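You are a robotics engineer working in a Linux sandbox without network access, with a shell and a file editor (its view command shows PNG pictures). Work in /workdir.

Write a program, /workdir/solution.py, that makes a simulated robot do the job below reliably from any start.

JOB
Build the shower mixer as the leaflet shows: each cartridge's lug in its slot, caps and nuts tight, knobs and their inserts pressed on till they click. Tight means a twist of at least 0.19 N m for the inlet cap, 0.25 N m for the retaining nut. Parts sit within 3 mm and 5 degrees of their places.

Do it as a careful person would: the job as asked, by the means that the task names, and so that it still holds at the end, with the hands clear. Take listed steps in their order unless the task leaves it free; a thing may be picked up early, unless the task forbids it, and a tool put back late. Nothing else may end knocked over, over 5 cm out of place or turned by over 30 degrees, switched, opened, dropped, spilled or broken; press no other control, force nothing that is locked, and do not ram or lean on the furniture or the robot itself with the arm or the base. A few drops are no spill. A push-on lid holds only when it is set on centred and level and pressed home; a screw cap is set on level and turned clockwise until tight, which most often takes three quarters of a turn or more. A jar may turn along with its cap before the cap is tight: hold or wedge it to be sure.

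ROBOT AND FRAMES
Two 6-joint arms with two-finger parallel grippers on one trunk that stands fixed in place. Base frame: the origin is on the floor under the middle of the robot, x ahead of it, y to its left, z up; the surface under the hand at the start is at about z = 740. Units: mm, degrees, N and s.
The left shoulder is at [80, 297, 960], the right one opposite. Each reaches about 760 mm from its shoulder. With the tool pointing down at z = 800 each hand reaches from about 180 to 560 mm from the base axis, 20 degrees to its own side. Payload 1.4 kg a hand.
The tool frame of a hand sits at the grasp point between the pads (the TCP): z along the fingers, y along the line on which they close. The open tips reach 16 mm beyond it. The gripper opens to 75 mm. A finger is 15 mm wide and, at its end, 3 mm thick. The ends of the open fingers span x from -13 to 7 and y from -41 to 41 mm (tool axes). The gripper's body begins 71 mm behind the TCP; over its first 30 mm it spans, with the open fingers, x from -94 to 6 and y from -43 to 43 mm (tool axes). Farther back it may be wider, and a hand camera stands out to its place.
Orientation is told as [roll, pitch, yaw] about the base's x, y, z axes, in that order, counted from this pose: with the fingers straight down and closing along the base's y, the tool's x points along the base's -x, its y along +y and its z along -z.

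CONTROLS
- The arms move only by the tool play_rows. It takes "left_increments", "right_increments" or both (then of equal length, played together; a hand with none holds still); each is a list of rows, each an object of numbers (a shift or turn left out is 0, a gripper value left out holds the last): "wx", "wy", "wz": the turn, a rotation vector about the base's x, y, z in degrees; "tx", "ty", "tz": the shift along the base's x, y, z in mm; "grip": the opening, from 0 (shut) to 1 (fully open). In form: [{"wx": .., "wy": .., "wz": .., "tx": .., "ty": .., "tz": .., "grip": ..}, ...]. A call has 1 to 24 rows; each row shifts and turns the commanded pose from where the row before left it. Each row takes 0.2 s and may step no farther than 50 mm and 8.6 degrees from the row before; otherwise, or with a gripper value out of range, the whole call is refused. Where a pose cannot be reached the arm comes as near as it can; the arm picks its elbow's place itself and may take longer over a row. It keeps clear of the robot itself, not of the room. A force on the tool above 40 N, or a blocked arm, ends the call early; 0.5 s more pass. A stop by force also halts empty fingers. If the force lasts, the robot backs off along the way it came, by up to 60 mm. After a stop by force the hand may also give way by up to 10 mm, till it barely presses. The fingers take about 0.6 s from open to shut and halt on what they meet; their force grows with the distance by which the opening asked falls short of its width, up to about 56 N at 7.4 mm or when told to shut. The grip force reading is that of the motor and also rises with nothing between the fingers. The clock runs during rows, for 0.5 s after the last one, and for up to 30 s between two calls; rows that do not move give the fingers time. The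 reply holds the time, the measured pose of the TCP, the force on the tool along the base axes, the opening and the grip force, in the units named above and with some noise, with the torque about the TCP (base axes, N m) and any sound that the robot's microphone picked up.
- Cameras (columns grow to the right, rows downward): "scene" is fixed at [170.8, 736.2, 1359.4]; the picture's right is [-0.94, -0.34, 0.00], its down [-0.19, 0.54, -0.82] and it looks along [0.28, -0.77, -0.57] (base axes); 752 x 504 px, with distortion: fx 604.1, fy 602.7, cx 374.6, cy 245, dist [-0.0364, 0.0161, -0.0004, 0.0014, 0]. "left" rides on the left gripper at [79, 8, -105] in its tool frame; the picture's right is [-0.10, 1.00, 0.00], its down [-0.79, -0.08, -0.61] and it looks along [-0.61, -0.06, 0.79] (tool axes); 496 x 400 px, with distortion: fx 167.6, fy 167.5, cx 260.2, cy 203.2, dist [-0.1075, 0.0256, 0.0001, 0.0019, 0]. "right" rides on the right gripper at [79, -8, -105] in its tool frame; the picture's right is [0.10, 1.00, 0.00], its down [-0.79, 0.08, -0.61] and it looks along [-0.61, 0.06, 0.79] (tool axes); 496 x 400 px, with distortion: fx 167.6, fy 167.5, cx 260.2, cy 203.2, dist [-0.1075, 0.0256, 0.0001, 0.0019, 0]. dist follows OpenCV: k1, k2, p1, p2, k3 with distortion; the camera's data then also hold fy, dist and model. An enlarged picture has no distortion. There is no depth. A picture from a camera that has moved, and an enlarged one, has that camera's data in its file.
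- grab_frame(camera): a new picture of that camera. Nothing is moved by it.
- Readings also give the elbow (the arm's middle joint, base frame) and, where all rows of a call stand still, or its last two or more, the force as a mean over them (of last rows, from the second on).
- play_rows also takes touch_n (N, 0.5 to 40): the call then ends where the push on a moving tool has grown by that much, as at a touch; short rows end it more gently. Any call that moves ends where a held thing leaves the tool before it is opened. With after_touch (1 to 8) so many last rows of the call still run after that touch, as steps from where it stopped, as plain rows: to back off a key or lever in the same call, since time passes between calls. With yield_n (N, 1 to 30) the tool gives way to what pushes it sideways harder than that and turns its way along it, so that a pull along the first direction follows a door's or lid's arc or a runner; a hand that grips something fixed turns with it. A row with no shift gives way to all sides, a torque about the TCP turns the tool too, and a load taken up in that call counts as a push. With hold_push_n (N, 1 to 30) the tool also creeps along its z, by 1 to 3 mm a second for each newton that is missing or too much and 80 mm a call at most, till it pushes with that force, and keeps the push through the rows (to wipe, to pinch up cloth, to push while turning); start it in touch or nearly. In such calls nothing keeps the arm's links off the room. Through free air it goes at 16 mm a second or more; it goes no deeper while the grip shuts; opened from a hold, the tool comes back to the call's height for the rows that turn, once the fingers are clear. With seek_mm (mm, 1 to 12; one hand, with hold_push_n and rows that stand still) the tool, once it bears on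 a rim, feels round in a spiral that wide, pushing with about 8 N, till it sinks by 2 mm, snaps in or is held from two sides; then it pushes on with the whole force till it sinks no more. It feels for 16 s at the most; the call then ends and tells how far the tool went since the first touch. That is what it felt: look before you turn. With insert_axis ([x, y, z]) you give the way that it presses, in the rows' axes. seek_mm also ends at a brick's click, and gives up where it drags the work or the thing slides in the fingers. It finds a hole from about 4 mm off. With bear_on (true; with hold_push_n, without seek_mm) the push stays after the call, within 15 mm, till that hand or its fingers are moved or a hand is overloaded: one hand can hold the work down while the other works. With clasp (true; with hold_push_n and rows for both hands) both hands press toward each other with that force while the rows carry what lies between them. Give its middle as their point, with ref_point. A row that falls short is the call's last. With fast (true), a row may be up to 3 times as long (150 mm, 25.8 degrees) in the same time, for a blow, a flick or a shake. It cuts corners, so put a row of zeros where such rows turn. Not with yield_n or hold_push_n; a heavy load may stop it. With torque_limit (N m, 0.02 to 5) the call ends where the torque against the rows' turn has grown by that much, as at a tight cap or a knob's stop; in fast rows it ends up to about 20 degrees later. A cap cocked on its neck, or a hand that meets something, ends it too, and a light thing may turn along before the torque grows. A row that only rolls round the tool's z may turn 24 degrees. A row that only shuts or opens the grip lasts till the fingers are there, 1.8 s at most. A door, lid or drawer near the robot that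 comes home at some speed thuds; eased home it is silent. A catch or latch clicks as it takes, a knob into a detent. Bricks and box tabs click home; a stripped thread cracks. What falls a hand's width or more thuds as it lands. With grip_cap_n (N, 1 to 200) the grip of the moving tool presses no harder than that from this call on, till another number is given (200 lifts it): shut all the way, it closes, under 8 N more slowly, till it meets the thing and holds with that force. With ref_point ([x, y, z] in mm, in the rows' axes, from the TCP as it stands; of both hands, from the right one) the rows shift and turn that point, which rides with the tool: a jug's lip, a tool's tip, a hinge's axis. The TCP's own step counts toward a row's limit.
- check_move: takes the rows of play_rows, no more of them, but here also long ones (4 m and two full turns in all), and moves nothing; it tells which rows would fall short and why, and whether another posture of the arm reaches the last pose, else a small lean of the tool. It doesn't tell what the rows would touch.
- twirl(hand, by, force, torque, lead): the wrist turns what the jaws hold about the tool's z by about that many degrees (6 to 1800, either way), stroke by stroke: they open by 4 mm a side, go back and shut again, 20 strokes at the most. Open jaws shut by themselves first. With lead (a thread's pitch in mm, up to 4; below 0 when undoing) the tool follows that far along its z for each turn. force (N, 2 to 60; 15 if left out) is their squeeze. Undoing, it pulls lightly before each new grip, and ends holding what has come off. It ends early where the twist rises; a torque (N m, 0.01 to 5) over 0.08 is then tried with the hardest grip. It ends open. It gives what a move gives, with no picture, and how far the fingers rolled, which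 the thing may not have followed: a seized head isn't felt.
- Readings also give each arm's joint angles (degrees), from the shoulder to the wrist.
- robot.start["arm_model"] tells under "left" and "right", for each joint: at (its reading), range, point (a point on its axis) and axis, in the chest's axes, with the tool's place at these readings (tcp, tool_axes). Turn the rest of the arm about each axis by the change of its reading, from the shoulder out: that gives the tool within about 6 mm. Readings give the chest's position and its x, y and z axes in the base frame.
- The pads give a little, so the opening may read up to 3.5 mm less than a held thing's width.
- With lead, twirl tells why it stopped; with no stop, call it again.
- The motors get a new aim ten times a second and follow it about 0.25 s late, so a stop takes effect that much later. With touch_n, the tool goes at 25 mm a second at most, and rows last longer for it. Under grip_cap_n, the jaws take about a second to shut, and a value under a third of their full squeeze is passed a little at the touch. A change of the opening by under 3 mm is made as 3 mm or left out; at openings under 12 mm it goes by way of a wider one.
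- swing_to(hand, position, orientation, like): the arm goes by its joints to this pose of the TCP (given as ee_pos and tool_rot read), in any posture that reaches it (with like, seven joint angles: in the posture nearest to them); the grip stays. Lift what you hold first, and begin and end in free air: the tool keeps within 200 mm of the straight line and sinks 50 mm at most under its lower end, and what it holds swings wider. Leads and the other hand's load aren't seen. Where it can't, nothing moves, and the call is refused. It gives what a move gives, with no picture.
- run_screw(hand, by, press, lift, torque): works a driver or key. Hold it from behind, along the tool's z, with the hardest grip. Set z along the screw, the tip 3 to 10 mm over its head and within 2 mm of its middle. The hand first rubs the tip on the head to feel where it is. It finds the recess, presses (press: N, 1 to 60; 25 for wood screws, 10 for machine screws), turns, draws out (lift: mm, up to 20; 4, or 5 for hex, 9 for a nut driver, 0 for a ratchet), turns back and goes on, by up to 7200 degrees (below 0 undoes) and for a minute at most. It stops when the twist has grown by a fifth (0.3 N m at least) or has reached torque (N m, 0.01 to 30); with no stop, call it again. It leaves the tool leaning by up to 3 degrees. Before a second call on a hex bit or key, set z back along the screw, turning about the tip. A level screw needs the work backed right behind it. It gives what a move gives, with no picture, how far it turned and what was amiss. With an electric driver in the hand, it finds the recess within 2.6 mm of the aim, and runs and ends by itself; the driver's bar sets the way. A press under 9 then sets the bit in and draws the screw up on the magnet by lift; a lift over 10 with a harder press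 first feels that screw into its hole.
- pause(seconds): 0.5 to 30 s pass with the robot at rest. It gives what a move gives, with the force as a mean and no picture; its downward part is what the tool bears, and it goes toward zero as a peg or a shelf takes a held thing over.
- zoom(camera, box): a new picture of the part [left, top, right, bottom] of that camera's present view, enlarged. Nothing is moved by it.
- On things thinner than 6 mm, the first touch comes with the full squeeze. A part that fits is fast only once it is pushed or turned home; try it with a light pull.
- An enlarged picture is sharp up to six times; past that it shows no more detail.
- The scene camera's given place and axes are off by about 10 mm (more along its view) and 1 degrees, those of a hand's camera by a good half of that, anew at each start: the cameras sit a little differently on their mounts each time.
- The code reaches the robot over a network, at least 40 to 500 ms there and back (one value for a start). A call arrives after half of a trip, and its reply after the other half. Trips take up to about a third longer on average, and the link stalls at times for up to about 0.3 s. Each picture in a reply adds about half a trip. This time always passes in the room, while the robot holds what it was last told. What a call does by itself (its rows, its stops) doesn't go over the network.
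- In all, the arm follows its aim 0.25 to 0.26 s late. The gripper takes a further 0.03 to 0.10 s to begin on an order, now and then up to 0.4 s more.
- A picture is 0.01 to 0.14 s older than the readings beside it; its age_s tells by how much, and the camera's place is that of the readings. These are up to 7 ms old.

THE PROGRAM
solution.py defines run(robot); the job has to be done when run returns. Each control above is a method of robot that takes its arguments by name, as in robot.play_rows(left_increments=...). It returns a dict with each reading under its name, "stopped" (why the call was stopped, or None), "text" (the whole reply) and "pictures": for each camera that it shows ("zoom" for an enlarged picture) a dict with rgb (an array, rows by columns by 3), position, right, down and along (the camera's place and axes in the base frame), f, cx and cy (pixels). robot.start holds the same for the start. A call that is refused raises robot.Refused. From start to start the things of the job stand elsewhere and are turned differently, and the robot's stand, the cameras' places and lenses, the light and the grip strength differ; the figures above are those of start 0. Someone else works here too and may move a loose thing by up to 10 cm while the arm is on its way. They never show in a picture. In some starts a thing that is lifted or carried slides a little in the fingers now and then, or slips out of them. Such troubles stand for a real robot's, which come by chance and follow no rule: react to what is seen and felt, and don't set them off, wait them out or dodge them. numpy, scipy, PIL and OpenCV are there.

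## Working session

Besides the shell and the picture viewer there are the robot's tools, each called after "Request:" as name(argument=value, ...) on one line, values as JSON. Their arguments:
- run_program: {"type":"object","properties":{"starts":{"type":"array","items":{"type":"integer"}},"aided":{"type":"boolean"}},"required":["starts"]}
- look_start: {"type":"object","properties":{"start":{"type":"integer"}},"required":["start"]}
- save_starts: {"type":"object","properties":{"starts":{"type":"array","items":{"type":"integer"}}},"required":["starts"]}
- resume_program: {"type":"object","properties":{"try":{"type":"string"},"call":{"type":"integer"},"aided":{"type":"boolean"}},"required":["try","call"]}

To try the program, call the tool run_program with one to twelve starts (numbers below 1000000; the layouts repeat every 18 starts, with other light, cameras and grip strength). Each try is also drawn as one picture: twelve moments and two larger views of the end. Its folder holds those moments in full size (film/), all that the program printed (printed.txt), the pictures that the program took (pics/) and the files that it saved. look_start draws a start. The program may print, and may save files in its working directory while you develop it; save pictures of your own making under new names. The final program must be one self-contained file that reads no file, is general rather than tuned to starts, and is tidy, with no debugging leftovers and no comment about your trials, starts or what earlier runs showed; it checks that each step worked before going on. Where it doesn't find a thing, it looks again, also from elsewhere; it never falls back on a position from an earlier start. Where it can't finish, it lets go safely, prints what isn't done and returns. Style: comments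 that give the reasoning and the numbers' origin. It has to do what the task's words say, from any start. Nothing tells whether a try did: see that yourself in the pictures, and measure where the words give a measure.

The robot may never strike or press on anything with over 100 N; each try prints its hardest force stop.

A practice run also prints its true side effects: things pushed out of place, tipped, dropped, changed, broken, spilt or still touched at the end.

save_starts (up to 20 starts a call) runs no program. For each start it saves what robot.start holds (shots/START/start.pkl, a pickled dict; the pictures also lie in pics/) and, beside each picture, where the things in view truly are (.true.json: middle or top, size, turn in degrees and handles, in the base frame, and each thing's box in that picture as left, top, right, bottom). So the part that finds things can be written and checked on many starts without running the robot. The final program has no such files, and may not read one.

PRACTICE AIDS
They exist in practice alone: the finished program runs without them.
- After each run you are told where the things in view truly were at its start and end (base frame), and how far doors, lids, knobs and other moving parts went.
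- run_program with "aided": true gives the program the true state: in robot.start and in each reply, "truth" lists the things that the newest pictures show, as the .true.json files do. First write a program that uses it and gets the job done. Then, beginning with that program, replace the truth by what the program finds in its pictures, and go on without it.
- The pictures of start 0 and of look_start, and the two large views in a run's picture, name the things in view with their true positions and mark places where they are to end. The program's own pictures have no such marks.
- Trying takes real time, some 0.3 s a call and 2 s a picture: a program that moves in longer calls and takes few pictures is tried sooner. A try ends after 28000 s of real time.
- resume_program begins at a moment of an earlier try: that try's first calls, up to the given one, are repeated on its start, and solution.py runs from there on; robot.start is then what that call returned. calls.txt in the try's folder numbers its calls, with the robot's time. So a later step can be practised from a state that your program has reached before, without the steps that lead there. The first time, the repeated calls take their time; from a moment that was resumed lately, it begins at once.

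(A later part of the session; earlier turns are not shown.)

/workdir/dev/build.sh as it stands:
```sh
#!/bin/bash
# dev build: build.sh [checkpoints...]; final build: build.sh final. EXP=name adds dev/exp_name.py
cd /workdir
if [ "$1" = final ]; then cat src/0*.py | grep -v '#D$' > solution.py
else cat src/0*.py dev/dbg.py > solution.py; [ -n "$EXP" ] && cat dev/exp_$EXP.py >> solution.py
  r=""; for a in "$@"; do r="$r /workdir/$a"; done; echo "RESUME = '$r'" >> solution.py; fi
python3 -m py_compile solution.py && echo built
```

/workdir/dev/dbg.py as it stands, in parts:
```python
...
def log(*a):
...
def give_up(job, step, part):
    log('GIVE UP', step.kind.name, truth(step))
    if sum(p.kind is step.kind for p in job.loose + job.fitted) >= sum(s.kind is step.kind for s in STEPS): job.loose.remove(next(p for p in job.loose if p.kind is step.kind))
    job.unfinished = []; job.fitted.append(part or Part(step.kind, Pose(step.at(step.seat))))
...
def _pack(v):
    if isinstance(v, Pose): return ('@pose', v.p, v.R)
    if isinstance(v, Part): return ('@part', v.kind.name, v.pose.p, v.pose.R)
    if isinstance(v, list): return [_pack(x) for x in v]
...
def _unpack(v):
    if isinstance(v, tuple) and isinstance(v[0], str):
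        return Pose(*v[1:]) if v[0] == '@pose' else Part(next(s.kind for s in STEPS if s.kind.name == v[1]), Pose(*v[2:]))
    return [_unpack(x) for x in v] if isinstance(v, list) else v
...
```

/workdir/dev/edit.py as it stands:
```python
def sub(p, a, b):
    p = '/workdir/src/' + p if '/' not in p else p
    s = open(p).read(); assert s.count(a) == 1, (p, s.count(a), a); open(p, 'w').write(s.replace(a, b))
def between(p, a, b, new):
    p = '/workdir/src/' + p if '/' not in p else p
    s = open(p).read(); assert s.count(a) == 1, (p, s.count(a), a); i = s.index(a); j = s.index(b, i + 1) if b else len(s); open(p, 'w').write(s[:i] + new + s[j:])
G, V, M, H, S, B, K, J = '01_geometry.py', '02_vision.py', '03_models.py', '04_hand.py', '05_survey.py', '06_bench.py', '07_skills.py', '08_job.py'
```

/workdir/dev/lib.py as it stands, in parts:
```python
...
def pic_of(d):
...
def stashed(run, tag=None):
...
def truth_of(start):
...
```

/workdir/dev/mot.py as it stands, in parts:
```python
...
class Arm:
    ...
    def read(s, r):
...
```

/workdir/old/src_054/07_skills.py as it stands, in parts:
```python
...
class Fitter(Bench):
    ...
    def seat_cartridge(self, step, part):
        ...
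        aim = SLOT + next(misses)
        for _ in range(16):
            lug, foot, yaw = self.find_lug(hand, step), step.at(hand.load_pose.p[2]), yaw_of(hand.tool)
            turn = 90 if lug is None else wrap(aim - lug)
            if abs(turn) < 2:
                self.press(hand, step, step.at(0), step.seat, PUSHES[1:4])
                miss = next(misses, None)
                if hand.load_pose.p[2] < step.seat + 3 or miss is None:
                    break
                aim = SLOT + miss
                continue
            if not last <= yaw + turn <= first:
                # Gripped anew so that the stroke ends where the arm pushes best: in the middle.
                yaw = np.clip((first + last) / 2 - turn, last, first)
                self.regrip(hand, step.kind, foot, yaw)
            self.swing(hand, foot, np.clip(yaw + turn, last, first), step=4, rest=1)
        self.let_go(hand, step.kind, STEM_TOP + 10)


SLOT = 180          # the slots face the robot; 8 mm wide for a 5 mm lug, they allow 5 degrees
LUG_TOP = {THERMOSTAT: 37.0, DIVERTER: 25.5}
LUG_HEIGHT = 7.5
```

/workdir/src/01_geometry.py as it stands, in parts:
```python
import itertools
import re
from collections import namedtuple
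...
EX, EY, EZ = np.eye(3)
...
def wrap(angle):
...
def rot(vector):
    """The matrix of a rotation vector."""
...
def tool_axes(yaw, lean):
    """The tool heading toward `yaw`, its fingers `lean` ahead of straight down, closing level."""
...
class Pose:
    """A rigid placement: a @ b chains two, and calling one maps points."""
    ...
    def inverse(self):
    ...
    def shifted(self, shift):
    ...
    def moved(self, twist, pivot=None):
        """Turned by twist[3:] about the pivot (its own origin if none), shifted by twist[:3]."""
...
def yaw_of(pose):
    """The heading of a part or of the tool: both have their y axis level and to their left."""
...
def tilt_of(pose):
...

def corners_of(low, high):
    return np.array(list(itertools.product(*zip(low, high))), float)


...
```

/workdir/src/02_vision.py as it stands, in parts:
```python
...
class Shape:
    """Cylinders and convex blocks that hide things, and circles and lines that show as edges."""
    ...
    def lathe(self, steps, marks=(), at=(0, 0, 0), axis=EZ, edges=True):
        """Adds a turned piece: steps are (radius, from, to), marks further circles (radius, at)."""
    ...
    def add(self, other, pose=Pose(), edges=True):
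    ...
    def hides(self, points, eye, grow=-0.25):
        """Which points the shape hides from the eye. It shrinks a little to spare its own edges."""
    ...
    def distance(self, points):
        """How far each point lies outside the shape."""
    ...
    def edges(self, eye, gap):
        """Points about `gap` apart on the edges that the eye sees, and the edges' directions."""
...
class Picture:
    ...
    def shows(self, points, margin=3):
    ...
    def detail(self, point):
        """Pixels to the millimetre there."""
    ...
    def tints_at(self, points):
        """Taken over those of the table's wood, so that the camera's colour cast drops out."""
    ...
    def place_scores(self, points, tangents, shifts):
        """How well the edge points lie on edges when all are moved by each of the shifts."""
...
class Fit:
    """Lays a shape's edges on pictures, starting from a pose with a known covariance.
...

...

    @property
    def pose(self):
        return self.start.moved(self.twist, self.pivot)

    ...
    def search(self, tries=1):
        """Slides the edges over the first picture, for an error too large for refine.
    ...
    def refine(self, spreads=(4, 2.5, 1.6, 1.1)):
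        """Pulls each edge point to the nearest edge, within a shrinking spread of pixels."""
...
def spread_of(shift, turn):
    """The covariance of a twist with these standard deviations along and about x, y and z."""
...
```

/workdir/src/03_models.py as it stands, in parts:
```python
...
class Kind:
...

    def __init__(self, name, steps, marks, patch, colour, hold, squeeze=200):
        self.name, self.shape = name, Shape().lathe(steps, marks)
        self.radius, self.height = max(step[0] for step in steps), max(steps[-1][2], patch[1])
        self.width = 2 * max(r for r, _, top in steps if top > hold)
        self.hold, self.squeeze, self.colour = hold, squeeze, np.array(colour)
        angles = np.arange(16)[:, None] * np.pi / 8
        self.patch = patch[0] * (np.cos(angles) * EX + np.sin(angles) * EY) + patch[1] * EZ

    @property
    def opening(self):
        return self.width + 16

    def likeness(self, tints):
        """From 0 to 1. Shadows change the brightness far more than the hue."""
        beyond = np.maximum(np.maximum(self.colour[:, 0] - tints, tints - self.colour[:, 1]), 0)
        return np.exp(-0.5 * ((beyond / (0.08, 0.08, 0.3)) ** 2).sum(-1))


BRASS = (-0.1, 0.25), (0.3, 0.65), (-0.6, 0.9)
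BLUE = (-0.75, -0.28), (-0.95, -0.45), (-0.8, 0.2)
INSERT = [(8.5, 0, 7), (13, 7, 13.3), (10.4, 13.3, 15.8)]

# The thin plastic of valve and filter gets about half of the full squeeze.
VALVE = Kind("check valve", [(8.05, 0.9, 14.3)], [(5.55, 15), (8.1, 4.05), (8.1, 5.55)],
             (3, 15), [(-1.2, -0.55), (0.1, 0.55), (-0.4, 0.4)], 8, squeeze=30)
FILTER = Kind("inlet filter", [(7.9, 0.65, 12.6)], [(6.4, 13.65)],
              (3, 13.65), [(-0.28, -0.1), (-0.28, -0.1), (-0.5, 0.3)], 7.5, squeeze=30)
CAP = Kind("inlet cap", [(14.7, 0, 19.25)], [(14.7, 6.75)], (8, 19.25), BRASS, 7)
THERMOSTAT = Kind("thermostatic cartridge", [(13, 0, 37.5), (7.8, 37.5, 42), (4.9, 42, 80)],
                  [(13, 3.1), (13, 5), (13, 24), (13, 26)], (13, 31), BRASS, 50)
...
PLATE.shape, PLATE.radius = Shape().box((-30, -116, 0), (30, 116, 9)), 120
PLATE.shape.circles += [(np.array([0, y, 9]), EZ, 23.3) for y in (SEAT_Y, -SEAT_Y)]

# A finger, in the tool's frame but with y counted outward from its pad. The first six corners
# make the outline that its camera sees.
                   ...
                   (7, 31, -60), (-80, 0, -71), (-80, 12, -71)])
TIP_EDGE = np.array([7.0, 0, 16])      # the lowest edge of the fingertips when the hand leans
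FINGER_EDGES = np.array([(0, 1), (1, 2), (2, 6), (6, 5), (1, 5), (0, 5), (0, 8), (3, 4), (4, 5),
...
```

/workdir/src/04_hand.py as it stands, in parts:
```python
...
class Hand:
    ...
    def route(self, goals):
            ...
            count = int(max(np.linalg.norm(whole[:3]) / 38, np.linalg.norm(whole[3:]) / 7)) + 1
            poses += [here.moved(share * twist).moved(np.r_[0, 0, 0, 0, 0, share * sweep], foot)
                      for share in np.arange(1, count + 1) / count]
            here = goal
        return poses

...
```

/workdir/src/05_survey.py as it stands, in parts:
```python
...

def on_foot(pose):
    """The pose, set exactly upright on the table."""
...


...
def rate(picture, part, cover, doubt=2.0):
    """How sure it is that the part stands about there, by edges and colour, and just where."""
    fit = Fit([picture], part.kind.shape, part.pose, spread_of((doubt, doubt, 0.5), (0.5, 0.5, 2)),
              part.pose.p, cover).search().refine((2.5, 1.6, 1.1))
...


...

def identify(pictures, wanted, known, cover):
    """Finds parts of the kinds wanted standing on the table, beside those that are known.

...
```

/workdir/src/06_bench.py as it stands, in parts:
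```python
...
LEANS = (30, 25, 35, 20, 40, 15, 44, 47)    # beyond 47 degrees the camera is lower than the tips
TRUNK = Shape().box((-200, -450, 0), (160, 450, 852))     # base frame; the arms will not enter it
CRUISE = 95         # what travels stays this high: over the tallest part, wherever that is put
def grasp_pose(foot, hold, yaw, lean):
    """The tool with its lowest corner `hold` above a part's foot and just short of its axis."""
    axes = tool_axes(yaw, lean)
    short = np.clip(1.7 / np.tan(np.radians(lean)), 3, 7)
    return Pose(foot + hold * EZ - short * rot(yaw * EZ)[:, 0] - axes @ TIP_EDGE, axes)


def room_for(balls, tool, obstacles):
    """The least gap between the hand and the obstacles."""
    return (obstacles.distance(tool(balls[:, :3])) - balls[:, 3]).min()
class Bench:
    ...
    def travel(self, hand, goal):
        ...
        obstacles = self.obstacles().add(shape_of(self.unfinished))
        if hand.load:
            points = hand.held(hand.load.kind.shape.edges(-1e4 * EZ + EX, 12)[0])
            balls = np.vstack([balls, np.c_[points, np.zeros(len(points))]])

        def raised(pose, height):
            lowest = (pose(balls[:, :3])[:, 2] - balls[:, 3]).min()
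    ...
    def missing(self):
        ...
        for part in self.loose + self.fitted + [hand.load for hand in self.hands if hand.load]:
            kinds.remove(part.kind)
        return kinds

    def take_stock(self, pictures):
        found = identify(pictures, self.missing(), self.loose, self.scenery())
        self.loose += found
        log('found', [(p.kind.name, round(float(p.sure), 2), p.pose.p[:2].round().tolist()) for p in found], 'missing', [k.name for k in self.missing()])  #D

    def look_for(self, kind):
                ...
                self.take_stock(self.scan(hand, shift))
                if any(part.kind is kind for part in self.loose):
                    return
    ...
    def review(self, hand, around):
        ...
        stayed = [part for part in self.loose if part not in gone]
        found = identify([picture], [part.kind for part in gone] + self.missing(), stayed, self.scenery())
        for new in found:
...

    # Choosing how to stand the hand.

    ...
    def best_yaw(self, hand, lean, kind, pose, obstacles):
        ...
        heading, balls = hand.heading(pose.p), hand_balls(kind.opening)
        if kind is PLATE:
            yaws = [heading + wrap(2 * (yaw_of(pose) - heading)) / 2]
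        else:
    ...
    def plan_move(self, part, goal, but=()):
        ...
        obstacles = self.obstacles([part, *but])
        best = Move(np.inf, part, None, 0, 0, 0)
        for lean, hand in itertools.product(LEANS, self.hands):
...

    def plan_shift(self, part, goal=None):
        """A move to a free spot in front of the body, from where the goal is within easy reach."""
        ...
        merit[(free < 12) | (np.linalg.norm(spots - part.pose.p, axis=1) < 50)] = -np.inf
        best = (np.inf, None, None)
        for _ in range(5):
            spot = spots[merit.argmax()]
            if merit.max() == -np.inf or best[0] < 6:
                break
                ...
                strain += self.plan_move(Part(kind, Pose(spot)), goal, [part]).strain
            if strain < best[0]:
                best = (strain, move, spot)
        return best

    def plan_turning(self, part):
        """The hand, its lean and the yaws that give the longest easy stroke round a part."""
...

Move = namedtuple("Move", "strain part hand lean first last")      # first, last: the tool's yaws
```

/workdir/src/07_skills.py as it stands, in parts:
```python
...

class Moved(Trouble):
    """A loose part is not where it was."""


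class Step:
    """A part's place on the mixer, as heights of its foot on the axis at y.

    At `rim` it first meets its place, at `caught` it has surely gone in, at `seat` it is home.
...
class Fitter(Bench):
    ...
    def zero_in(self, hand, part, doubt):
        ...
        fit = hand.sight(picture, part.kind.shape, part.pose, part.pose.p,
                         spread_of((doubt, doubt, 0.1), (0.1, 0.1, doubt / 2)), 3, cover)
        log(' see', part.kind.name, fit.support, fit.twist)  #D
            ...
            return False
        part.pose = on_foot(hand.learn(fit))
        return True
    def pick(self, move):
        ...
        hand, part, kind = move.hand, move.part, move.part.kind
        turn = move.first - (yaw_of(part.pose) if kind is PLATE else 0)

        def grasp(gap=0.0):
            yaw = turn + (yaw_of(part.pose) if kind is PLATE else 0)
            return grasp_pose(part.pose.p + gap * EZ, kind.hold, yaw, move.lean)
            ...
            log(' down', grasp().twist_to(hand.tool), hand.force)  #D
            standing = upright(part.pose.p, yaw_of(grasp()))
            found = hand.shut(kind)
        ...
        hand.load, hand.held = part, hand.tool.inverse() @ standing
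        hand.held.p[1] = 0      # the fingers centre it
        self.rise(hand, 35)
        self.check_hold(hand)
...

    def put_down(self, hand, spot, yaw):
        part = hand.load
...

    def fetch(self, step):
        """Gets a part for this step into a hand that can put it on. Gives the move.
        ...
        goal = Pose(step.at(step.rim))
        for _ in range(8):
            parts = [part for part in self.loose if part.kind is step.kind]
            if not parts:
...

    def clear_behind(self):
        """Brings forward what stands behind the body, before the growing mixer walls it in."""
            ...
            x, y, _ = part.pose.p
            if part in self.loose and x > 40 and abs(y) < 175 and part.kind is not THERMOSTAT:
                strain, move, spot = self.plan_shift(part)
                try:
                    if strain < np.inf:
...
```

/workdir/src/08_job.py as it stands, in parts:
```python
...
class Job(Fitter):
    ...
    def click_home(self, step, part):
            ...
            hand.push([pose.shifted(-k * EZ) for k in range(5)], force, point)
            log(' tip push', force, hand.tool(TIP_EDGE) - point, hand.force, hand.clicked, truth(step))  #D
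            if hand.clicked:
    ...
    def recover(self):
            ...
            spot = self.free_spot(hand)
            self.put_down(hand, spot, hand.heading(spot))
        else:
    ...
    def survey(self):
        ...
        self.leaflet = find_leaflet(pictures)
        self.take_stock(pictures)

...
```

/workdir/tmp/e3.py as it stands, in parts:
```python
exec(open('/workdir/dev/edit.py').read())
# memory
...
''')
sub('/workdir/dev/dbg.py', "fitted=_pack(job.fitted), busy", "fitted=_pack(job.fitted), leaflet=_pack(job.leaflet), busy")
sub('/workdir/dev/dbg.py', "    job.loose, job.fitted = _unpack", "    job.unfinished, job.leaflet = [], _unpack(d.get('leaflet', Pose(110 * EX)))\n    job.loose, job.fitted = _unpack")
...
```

```bash
cd /workdir && cat > tmp/e4.py <<'EOF'
exec(open('/workdir/dev/edit.py').read())
sub(G, "import itertools\n", "import copy\nimport itertools\n")
sub(G, '''def corners_of(''', '''def circle(radius, z):
    angles = np.arange(16)[:, None] * np.pi / 8
    return radius * (np.cos(angles) * EX + np.sin(angles) * EY) + z * EZ


def corners_of(''')
between(M, '''    def __init__(self, name, steps''', '''    @property
    def opening''', '''    def __init__(self, name, steps, marks, patch, colour, hold, squeeze=200):
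        self.name, self.shape = name, Shape().lathe(steps, marks)
        self.hull = np.vstack([circle(r, z) for r, low, high in steps for z in (low, high)])
        self.widest = max(steps)
        self.radius, self.height = self.widest[0], max(steps[-1][2], patch[1])
        self.width = 2 * max(r for r, _, top in steps if top > hold)
        self.hold, self.squeeze, self.colour = hold, squeeze, np.array(colour)
        self.patch = circle(*patch)
        self.round = True                       # whether it is the same from all sides
        self.proper, self.tilt = self, 0        # see `fallen`
        self.falls = []

    def fallen(self, tilt, hues=None):
        """This kind tipped over toward x, as a kind of its own. It is held by its widest step."""
        radius, low, high = self.widest
        middle = max((low + high) / 2, 8)
        tipped = Pose(R=rot(tilt * EY)) @ Pose(-middle * EZ)
        rest = tipped.shifted(-tipped(self.hull)[:, 2].min() * EZ)
        kind = copy.copy(self)
        kind.tilt, kind.round, kind.falls = tilt, tilt == 180, []
        kind.shape, kind.hull = Shape().add(self.shape, rest), rest(self.hull)
        kind.radius, kind.height = np.linalg.norm(kind.hull[:, :2], axis=1).max(), kind.hull[:, 2].max()
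        kind.width, kind.hold = 2 * radius, max(2.5, rest(middle * EZ)[2] - (3 if kind.round else 9))
        # Its flank has about the hue of its top, but any brightness.
        kind.patch = rest(circle(radius, (low + 3 * high) / 4))
        kind.colour = np.vstack([(hues or self.colour[:2]) + np.array([-0.08, 0.08]), (-9, 9)])
        return kind

''')
sub(M, '''PLATE.shape.circles +=''', '''PLATE.hull, PLATE.round = np.mgrid[-30:31:20, -116:117:29, 0:10:9].reshape(3, -1).T, False
PLATE.shape.circles +=''')
sub(M, '''# A finger, in the tool's frame''', '''# How a dropped part may come to rest. Filter and ring look the same either way up, a cartridge
# cannot stand on its stem, and an insert also rests on the rims of both its head and its stem.
for _kind, _tilts in ((FILTER, [90]), (RING, [90]), (THERMOSTAT, [90]), (DIVERTER, [90]),
                      (CAP, [90, 180]), (NUT, [90, 180]), (SLEEVE, [90, 180]),
                      (HEAT_KNOB, [90, 180]), (FLOW_KNOB, [90, 180]),
                      (RED_INSERT, [57, 90, 180]), (BLUE_INSERT, [57, 90, 180])):
    _kind.falls = [_kind.fallen(tilt) for tilt in _tilts]
VALVE.falls = [VALVE.fallen(tilt, [(-0.2, -0.05)] * 2) for tilt in (90, 180)]     # its flank is white

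# A finger, in the tool's frame''')
sub(M, "TIP_EDGE = np.array([7.0, 0, 16])      # the lowest edge of the fingertips when the hand leans", "TIP_EDGES = np.array([(7.0, 0, 16), (-6.7, 0, 16)])     # lowest when leaning ahead, and back")
sub(K, "axes @ TIP_EDGE,", "axes @ TIP_EDGES[0],")
sub(J, "hand.tool(TIP_EDGE)", "hand.tool(TIP_EDGES[0])")
between(B, "    axes = tool_axes(yaw, lean)\n    short", "def room_for", '''    axes = tool_axes(yaw, lean)
    short = np.copysign(np.clip(1.7 / np.tan(np.radians(abs(lean) + 0.1)), 3, 7), lean)
    corner = foot + hold * EZ - short * rot(yaw * EZ)[:, 0]
    return Pose(corner - axes @ TIP_EDGES[int(lean < 0)], axes)


''')
# survey
between(S, "def on_foot(pose):", "SURE =", '''def on_foot(pose, z=0.0):
    """The pose, set exactly upright on the table, or on what is z high."""
    return upright(np.r_[pose.p[:2], z], yaw_of(pose))


def doubt_of(kind, shift, settled):
    """The covariance of a resting part's pose, if its place is in doubt by `shift`."""
    turn = settled if kind.round else min(np.degrees(shift / kind.radius), 10)
    return spread_of((shift, shift, settled), (settled, settled, turn))


''')
between(S, "    fit = Fit([picture], part.kind.shape, part.pose, spread_of((doubt", "def identify(", '''    fit = Fit([picture], part.kind.shape, part.pose, doubt_of(part.kind, doubt, 0.5),
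              part.pose.p, cover).search().refine((2.5, 1.6, 1.1))
    sure = fit.support * colour_match(picture, Part(part.kind, fit.pose), cover)
    return sure, on_foot(fit.pose, part.pose.p[2])


def likely_spots(picture, kind, shape, cover, plate=None, yaws=(0,)):
    """The poses at which the shape's edges show best, the colour being right, best first.

    They are on the table, or on the plate if its pose is given.
    """
    cell, eye, found = 30, picture.camera.p, []
    centres = np.mgrid[-270:190:cell, -330:331:cell, 0:1].reshape(3, -1).T.astype(float)
    shifts = np.mgrid[-cell / 2:cell / 2:1.5, -cell / 2:cell / 2:1.5, 0:1].reshape(3, -1).T
    for centre in centres[picture.shows(centres + kind.height / 2 * EZ, -30)]:
        spots = centre + shifts
        if plate:
            spots[PLATE.shape.distance(plate.inverse()(spots + EZ)) < 0, 2] = PLATE.height
        for pose in (upright(centre, yaw) for yaw in yaws if picture.detail(centre) > 1.0):
            patch = kind.patch @ pose.R.T
            tints = picture.tints_at(spots + patch[np.argmax(patch @ (eye - centre))])
            fitting = spots[on_table(spots, 6) & (kind.likeness(tints) > 0.3)]
            if len(fitting):
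                points, tangents = shape.edges(pose.inverse()(eye), 4)
                scores = picture.place_scores(pose(points), tangents @ pose.R.T, fitting - centre)
                found.append((scores.max(), Pose(fitting[scores.argmax()], pose.R)))
    poses = []
    for score, pose in sorted(found, key=lambda entry: -entry[0]):
        if (score > 0.25 and len(poses) < 5 and not any(alike(pose, other, 12) for other in poses)
                and not cover.hides(pose([kind.height * EZ]), eye)[0]):
            poses.append(pose)
    return poses


def alike(pose, other, distance):
    return np.linalg.norm(pose.p - other.p) < distance and abs(wrap(yaw_of(pose) - yaw_of(other))) < 25


def likely_poses(picture, kind, cover, plate):
    if kind.round:
        return likely_spots(picture, kind, kind.shape, cover, plate)[:3]
    if kind is not PLATE:
        return likely_spots(picture, kind, kind.shape, cover, plate, range(0, 360, 15))
    # Find one of the plate's holes, then turn the plate about it till the rest fits too.
    hole = Shape()
    hole.circles.append((PLATE.height * EZ, EZ, PLATE.shape.circles[0][2]))
    points, tangents = PLATE.shape.edges(1e4 * EZ, 6)
    best = []
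    for spot in likely_spots(picture, PLATE, hole, cover)[:2]:
        poses = [upright(spot.p, yaw) @ Pose(SEAT_Y * EY) for yaw in np.arange(0, 360, 1.5)]
        scores = [picture.place_scores(pose(points), tangents @ pose.R.T, np.zeros((1, 3)))[0]
                  for pose in poses]
        best.append(poses[int(np.argmax(scores))])
    return best


''')
between(S, "def identify(", None, '''def identify(pictures, wanted, known, cover, fallen=True):
    """Finds parts of the kinds wanted, beside those that are known. They may have fallen over.

    A template also fits pieces of other things, but seldom from two sides. So each candidate is
    rated in all pictures that show it, and of two rivals the one that explains more edges wins.
    """
    plate = next((part.pose for part in known if part.kind is PLATE), None)
    kinds = [way for kind in dict.fromkeys(wanted) for way in [kind] + fallen * kind.falls]
    rated = []
    for picture, kind in itertools.product(pictures, kinds):
        for pose in likely_poses(picture, kind, cover, plate):
            part = Part(kind, pose)
            if (any(other.kind is kind and alike(other.pose, pose, 5) for _, other, _ in rated)
                    or not in_view(picture, part, cover)):
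                continue
            sure, part.pose = rate(picture, part, cover)
            if sure > SURE:
                views = [(view.detail(pose.p) ** 2, rate(view, part, cover, 3)[0])
                         for view in pictures if view is not picture and in_view(view, part, cover)]
                weights, rates = zip((picture.detail(pose.p) ** 2, sure), *views)
                sure = np.average(rates, weights=weights)
                length = len(kind.shape.edges(pose.inverse()(picture.camera.p), 2)[0])
                rated.append(((sure - SURE + 0.08) * np.sqrt(length), part, picture.camera.p))
                part.sure = sure  #D
    identify.rated = rated  #D
    chosen, wanted = [], list(wanted)
    for evidence, part, eye in sorted(rated, key=lambda entry: -entry[0]):
        kind = part.kind
        others = shape_of(other for other in known + chosen if other.pose is not plate or not part.pose.p[2])
        if (evidence > 0 and kind.proper in wanted
                and others.distance(part.pose([4 * EZ]))[0] > min(kind.radius, kind.width / 2 + 5) - 3
                and not others.hides(part.pose([kind.patch.mean(0)]), eye)[0]):
            chosen.append(part)
            wanted.remove(kind.proper)
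    return chosen


''')
sub(S, "> min(kind.radius, kind.width / 2 + 5) - 3", "> kind.proper.widest[0] - 3")
# bench
sub(B, "kinds.remove(part.kind)", "kinds.remove(part.kind.proper)")
sub(B, '''    def take_stock(self, pictures):
        found = identify(pictures, self.missing(), self.loose, self.scenery())''', '''    def take_stock(self, pictures, fallen=True):
        found = identify(pictures, self.missing(), self.loose, self.scenery(), fallen)''')
sub(B, "(p.kind.name, round(float(p.sure), 2), p.pose.p[:2].round().tolist())", "(p.kind.name, p.kind.tilt, round(float(p.sure), 2), p.pose.p.round().tolist())")
sub(J, "self.take_stock(pictures)", "self.take_stock(pictures, fallen=False)")
sub(B, "if any(part.kind is kind for part in self.loose):", "if any(part.kind.proper is kind for part in self.loose):")
between(B, "        found = identify([picture], [part.kind for", "    # Choosing how", '''        wanted = [part.kind.proper for part in gone] + self.missing()
        found = identify([picture], wanted, stayed, self.scenery())
        for new in found:
            twins = [part for part in gone if part.kind.proper is new.kind.proper]
            log('  seen anew', new.kind.name, new.kind.tilt, new.sure, new.pose.p, yaw_of(new.pose))  #D
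            snap(picture, [(new.kind.shape, new.pose)], 'anew %d %.2f' % (new.kind.tilt, new.sure))  #D
            if twins:
                gone.remove(twins[0])
                self.loose.remove(twins[0])
            self.loose.append(new)
        return not found

''')
between(B, '''        if hand.load:
            points =''', '''        def raised''', '''        if hand.load:
            points = hand.held(hand.load.kind.hull)
            balls = np.vstack([balls, np.c_[points, np.zeros(len(points))]])

''')
sub(B, "best = Move(np.inf, part, None, 0, 0, 0)", "best = Move(np.inf, part, None, 0, 0, 0)")
sub(B, '''Move = namedtuple("Move", "strain part hand lean first last")      # first, last: the tool's yaws''',
 '''# first, last: the tool's yaws at both ends. turn: how much further it leans at the end.
Move = namedtuple("Move", "strain part hand lean first last turn", defaults=[0])''')
sub(B, '''    def plan_turning(self, part):''', '''    def plan_righting(self, part):
        """A move, and the spot where it ends, that brings a fallen part nearer to standing.

        Near the table the hand can lean from 36 degrees back to 44 ahead. That tips a part by
        nearly a quarter turn, and it falls the rest of the way by itself. Where the hand cannot
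        take it at either of those leans, it is first brought to where it can.
        """
        kind, obstacles = part.kind, self.obstacles([part])
        balls, turn = hand_balls(kind.opening), min(kind.tilt - 5, 80)
        back, ahead = 4 - turn / 2, 4 + turn / 2

        def strain(hand, foot, yaw, lean):
            tool = grasp_pose(foot, min(kind.hold, 6), yaw, lean)
            if not hand.reaches(hand.angles_for(tool.shifted(CRUISE * EZ))):
                return np.inf
            return self.strain(hand, tool, balls, obstacles)

        # Each way to take it: the hand's yaw, and the lean at which the part can then be tipped.
        picks = []
        for hand in self.hands:
            if kind.round:
                ways = itertools.product(hand.heading(part.pose.p) + AROUND, (back, ahead))
            else:
                ways = (yaw_of(part.pose), back), (wrap(yaw_of(part.pose) + 180), ahead)
            picks += [(strain(hand, part.pose.p, yaw, lean) + 25 * (lean != tipping), hand, yaw, lean, tipping)
                      for yaw, tipping in ways for lean in (tipping, 30, 15, 0)]
        spots = self.free_spots(part, 15)
        best = (Move(np.inf, part, None, 0, 0, 0), None)
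        for here, hand, first, lean, tipping in sorted(picks, key=lambda pick: pick[0])[:3]:
            end = back + ahead - lean if lean == tipping else lean
            for spot, aside in itertools.product(spots, AROUND):
                if here >= best[0].strain - 3:
                    break
                last = hand.heading(spot) + aside
                total = here + strain(hand, spot, last, end)
                if total < best[0].strain and (lean != tipping or kind.round):
                    # It has to be taken again from there, to be tipped (further).
                    total += min(strain(hand, spot, last, tipping), 25 if lean == tipping else np.inf)
                if total < best[0].strain:
                    best = (Move(total, part, hand, lean, first, last, end - lean), spot)
        return best

    def free_spots(self, part, count):
        """Spots in front of the body with room for a part, far apart, the roomiest first."""
        spots = np.mgrid[-235:-70:15, -270:271:15, 0:1].reshape(3, -1).T.astype(float)
        free = self.obstacles([part]).distance(spots + 5 * EZ) - part.kind.radius
        chosen = []
        for spot in spots[np.argsort(-free)][:np.sum(free > 12)]:
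            if all(np.linalg.norm(spot - other) > 35 for other in chosen):
                chosen.append(spot)
        return chosen[:count]

    def plan_turning(self, part):''')
sub(B, "TRUNK = Shape()", "AROUND = np.array([0, -20, 20, -40, 40, -60, 60, -80, 80, -100, 100])     # yaws, from straight out\nTRUNK = Shape()")
# hand: big turns go by the joints
sub(H, '''            poses += [here.moved(share * twist).moved(np.r_[0, 0, 0, 0, 0, share * sweep], foot)
                      for share in np.arange(1, count + 1) / count]
''', '''            if np.linalg.norm(twist[3:]) > 60:      # the shortest turn might pass the wrist's limits
                path = np.linspace(self.angles_for(here), self.angles_for(goal), count + 1)
                poses += [self.true_tool(q) for q in path[1:]]
            else:
                poses += [here.moved(share * twist).moved(np.r_[0, 0, 0, 0, 0, share * sweep], foot)
                          for share in np.arange(1, count + 1) / count]
''')
# skills
sub(K, '''                         spread_of((doubt, doubt, 0.1), (0.1, 0.1, doubt / 2)), 3, cover)''', '''                         doubt_of(part.kind, doubt, 0.1), 3, cover)''')
sub(K, "part.pose = on_foot(hand.learn(fit))", "part.pose = on_foot(hand.learn(fit), part.pose.p[2])")
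sub(K, "turn = move.first - (yaw_of(part.pose) if kind is PLATE else 0)", "turn = move.first - (0 if kind.round else yaw_of(part.pose))")
sub(K, "yaw = turn + (yaw_of(part.pose) if kind is PLATE else 0)", "yaw = turn + (0 if kind.round else yaw_of(part.pose))")
sub(K, "standing = upright(part.pose.p, yaw_of(grasp()))", "standing = part.pose if kind.tilt else upright(part.pose.p, yaw_of(grasp()))")
sub(K, "        hand.held.p[1] = 0      # the fingers centre it\n", "        hand.held.p[1] = 0      # the fingers centre it\n")
between(K, "    def put_down(self, hand, spot, yaw):", "    def fetch(self, step):", '''    def put_down(self, hand, spot, axes):
        """Sets what is held on the table, with the tool's axes as given."""
        part = hand.load

        def over(gap):
            hull = hand.held(part.kind.hull) @ axes.T
            lowest = min(hull[:, 2].min(), (TIP_EDGES @ axes.T)[:, 2].min() - 2)
            return Pose(spot - np.r_[hull[:, :2].mean(0), lowest - gap], axes)

        self.travel(hand, over(20))
        self.check_hold(hand)
        hand.steer(over(6), ROUGHLY)
        hand.slide(over(-2), step=2.5, rest=1)
        pose = hand.load_pose
        log(' put', pose(part.kind.hull)[:, 2].min(), tilt_of(pose), hand.force)  #D
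        self.let_go(hand, part.kind, pose(part.kind.hull)[:, 2].max())
        if tilt_of(pose) < 20:
            part.pose = on_foot(pose)
            self.loose.append(part)
        else:       # it was tipped, and has come to rest in its own way
            self.travel(hand, self.vantage(hand, Part(part.kind, Pose(spot)), hand.heading(spot)))
            self.review(hand, spot)

    def shift(self, move, spot):
        log('SHIFT', move.part.kind.name, move.part.kind.tilt, move.part.pose.p, move.hand.side, move.lean, move.turn, move.first, move.last, move.strain, spot)  #D
        self.pick(move)
        self.put_down(move.hand, spot, tool_axes(move.last, move.lean + move.turn))

''')
between(K, "        for _ in range(8):\n            parts =", "    def clear_behind", '''        for _ in range(16):
            parts = [part for part in self.loose if part.kind.proper is step.kind]
            if not parts:
                self.look_for(step.kind)
                continue
            # Of two alike, the one further to that side is taken.
            part = max(parts, key=lambda part: part.pose.p[1] * np.sign(step.y))
            with suppress(Moved):
                if part.kind.tilt:
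                    self.set_upright(part)
                    continue
                move = self.plan_move(part, goal)
                first_move, spot, strain = self.plan_shift(part, goal) if move.strain > 8 else (move,) + (np.inf,) * 2
                if strain + 4 < move.strain:
                    self.shift(first_move, spot)
                elif move.strain < np.inf:
                    log('PICK', part.kind.name, part.pose.p, move.hand.side, move.lean, move.first, move.last, move.strain)  #D
                    self.pick(move)
                    return move
                else:
                    self.clear_way(part)
        raise Hopeless(f"the {step.kind.name} could not be picked up")

    def set_upright(self, part):
        move, spot = self.plan_righting(part)
        if move.strain < np.inf:
            self.shift(move, spot)
        else:
            self.clear_way(part)

    def clear_way(self, part):
        """Moves aside a neighbour that keeps the hands from a part.

        If none can be, the part is forgotten and so looked for anew: it may have been mistaken.
        """
        log('CLEAR', part.kind.name, part.pose.p)  #D
        others = [other for other in self.loose if other is not part and not other.kind.tilt
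                  and np.linalg.norm(other.pose.p - part.pose.p) < 160]
        others.sort(key=lambda other: (self.plan_move(part, part.pose, [other]).strain == np.inf,
                                       np.linalg.norm(other.pose.p - part.pose.p)))
        for other in others:
            move, spot, strain = self.plan_shift(other, away=part.pose.p)
            if strain < np.inf:
                return self.shift(move, spot)
        self.loose.remove(part)

''')
sub(K, "strain, move, spot = self.plan_shift(part)\n                try", "move, spot, strain = self.plan_shift(part)\n                try")
sub(K, "part.kind is not THERMOSTAT:", "part.kind is not THERMOSTAT and not part.kind.tilt:")
sub(B, "def plan_shift(self, part, goal=None):", "def plan_shift(self, part, goal=None, away=None):")
sub(B, '''        best = (np.inf, None, None)
        for _ in range(5):
            spot = spots[merit.argmax()]
            if merit.max() == -np.inf or best[0] < 6:''', '''        if away is not None:
            merit[np.linalg.norm(spots - away, axis=1) < 160] = -np.inf
        best = (None, None, np.inf)
        for _ in range(5):
            spot = spots[merit.argmax()]
            if merit.max() == -np.inf or best[2] < 6:''')
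sub(B, '''            if strain < best[0]:
                best = (strain, move, spot)''', '''            if strain < best[2]:
                best = (move, spot, strain)''')
sub(B, "        if kind is PLATE:\n            yaws = [heading", "        if not kind.round:\n            yaws = [heading")
sub(J, "self.put_down(hand, spot, hand.heading(spot))", "self.put_down(hand, spot, rot((hand.heading(spot) - yaw_of(hand.tool)) * EZ) @ hand.tool.R)")
sub(K, '''class Moved(Trouble):
    """A loose part is not where it was."""
''', '''class Moved(Trouble):
    """A loose part is not where it was."""

    def __init__(self):
        super().__init__("a part was not where it had been seen")
        log('MOVED')  #D
''')
D='/workdir/dev/dbg.py'
sub(D, "return ('@part', v.kind.name, v.pose.p, v.pose.R)", "return ('@part', v.kind.name, v.pose.p, v.pose.R, v.kind.tilt)")
sub(D, "Part(next(s.kind for s in STEPS if s.kind.name == v[1]), Pose(*v[2:]))", "Part(next(k for s in STEPS for k in [s.kind] + s.kind.falls if k.name == v[1] and k.tilt == (v[4:] or (0,))[0]), Pose(*v[2:4]))")
sub(D, "sum(p.kind is step.kind for p in job.loose + job.fitted)", "sum(p.kind.proper is step.kind for p in job.loose + job.fitted)")
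sub(D, "for p in job.loose if p.kind is step.kind", "for p in job.loose if p.kind.proper is step.kind")
EOF
python3 tmp/e4.py && dev/build.sh && cat >> dev/lib.py <<'EOF'
def snap(*a): pass
EOF
cat > tmp/t60.py <<'EOF'
exec(open('/workdir/dev/lib.py').read())
import sys, resource
for r in sys.argv[1:]:
    D = stashed(r, 'scan')[:14]
    pics = [pic_of(d) for d in D]
    t = time.time()
    cover = body_shape().add(LEAFLET, find_leaflet(pics)).add(HIGH_TABLE)
    found = identify(pics, [s.kind for s in STEPS], [], cover, False)
    T = [t for t in truth_of(int(r.split('start')[1]))]
    print(r, len(found), round(time.time() - t), resource.getrusage(0).ru_maxrss // 1000, [(p.kind.name[:9], round(float(p.sure), 2), p.pose.p[:2].round().tolist()) for p in found if p.sure < .58 or p.kind is FILTER], flush=True)
EOF
(python3 tmp/t60.py 054_start0 054_start1 055_start6 055_start7 055_start9 055_start10 055_start11 & python3 tmp/t60.py 055_start12 055_start13 055_start14 055_start15 055_start16 055_start17 054_start2; wait) | grep -v leaflet
```

```text
built
054_start0 18 15 233 [('inlet fil', 0.67, [-190.0, -91.0]), ('inlet fil', 0.68, [-257.0, 105.0]), ('diverter ', 0.48, [72.0, -16.0])]
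055_start12 18 16 230 [('temperatu', 0.57, [-121.0, 217.0]), ('inlet fil', 0.64, [-114.0, -172.0]), ('inlet cap', 0.56, [-263.0, 125.0]), ('inlet fil', 0.61, [-51.0, -288.0])]
055_start13 18 15 295 [('inlet fil', 0.67, [-179.0, -197.0]), ('inlet fil', 0.64, [-2.0, 170.0])]
054_start1 18 15 328 [('inlet fil', 0.7, [-163.0, 164.0]), ('inlet fil', 0.68, [-226.0, 75.0])]
055_start14 18 14 295 [('inlet fil', 0.7, [-99.0, -296.0]), ('inlet fil', 0.65, [-203.0, 80.0]), ('flow knob', 0.5, [-236.0, -308.0])]
055_start6 18 15 328 [('inlet fil', 0.71, [21.0, 230.0]), ('inlet fil', 0.61, [-236.0, -240.0])]
055_start15 18 15 295 [('inlet fil', 0.69, [-187.0, 188.0]), ('inlet fil', 0.65, [-147.0, 268.0])]
055_start7 18 15 328 [('inlet fil', 0.67, [-255.0, -9.0]), ('inlet fil', 0.65, [70.0, -139.0]), ('flow knob', 0.54, [79.0, -272.0])]
055_start16 18 15 295 [('inlet fil', 0.68, [-178.0, 176.0]), ('flow knob', 0.56, [33.0, -292.0]), ('inlet fil', 0.65, [-187.0, -310.0])]
055_start9 18 14 328 [('inlet fil', 0.69, [-225.0, -77.0]), ('inlet fil', 0.65, [-61.0, 42.0])]
055_start10 17 14 328 [('inlet fil', 0.68, [-111.0, -138.0]), ('inlet fil', 0.66, [-145.0, 240.0]), ('check val', 0.55, [34.0, 183.0])]
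055_start17 18 14 295 [('diverter ', 0.56, [80.0, -35.0]), ('temperatu', 0.57, [-216.0, 185.0]), ('red knob ', 0.58, [-191.0, 97.0]), ('inlet fil', 0.63, [-112.0, -290.0]), ('inlet fil', 0.6, [-207.0, 136.0])]
055_start11 18 15 328 [('inlet fil', 0.72, [-196.0, 191.0]), ('flow knob', 0.53, [-207.0, -100.0]), ('inlet fil', 0.61, [-154.0, -269.0])]
054_start2 18 15 319 [('inlet fil', 0.6, [-53.0, -167.0]), ('inlet fil', 0.59, [-51.0, -281.0])]
```

```bash
cd /workdir && wc -l src/*.py && ls dev tmp | head -150 && ls runs | tail -20
```

```text
   143 src/01_geometry.py
   335 src/02_vision.py
   167 src/03_models.py
   401 src/04_hand.py
   216 src/05_survey.py
   354 src/06_bench.py
   482 src/07_skills.py
   194 src/08_job.py
  2292 total
dev:
base.py
build.sh
bundle.py
c1.py
dbg.py
e1.py
e2.py
e3.py
e4.py
e5.py
e6.py
edge.py
edit.py
exp_body.py
exp_cal.py
exp_cal2.py
exp_cal3.py
exp_filter.py
exp_hold.py
exp_ik.py
exp_ring.py
exp_steer.py
exp_sweep.py
kin.py
lg.sh
lib.py
m1.py
m10.py
m11.py
m12.py
m13.py
m14.py
m2.py
m3.py
m4.py
m5.py
m6.py
m7.py
m8.py
m9.py
mk.sh
mont.py
mot.py
show.py
show.sh
sw.sh
x.py

tmp:
a.png
b.png
b0.pkl
cal.py
cal2.py
cal3.py
cal4.py
ck.py
det.py
det2.py
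det3.py
det4.py
det_1.pkl
det_12.pkl
e1.py
e2.py
e3.py
e4.py
f1.py
f2.py
f3.py
h1.py
h2.py
h3.py
h4.py
i1.py
i2.py
k1.py
k2.py
k3.py
lug.py
lug2.py
lug3.py
lug4.py
lugs.pkl
m.png
m0.png
m1.png
m2.png
ortho.py
parts1.pkl
parts12.pkl
parts13.pkl
parts14.pkl
parts15.pkl
parts16.pkl
parts3.pkl
parts5.pkl
parts8.pkl
plan.py
scale.py
sv.py
t1.py
t10.py
t11.py
t12.py
t2.py
t3.py
t4.py
t5.py
t6.py
t60.py
t61.py
t62.py
t63.py
t64.py
t65.py
t7.py
t8.py
t9.py
u1.py
v1.py
v2.py
052_start0
053_start2
054_start0
054_start1
054_start2
054_start3
054_start4
054_start5
055_start10
055_start11
055_start12
055_start13
055_start14
055_start15
055_start16
055_start17
055_start6
055_start7
055_start8
055_start9
```

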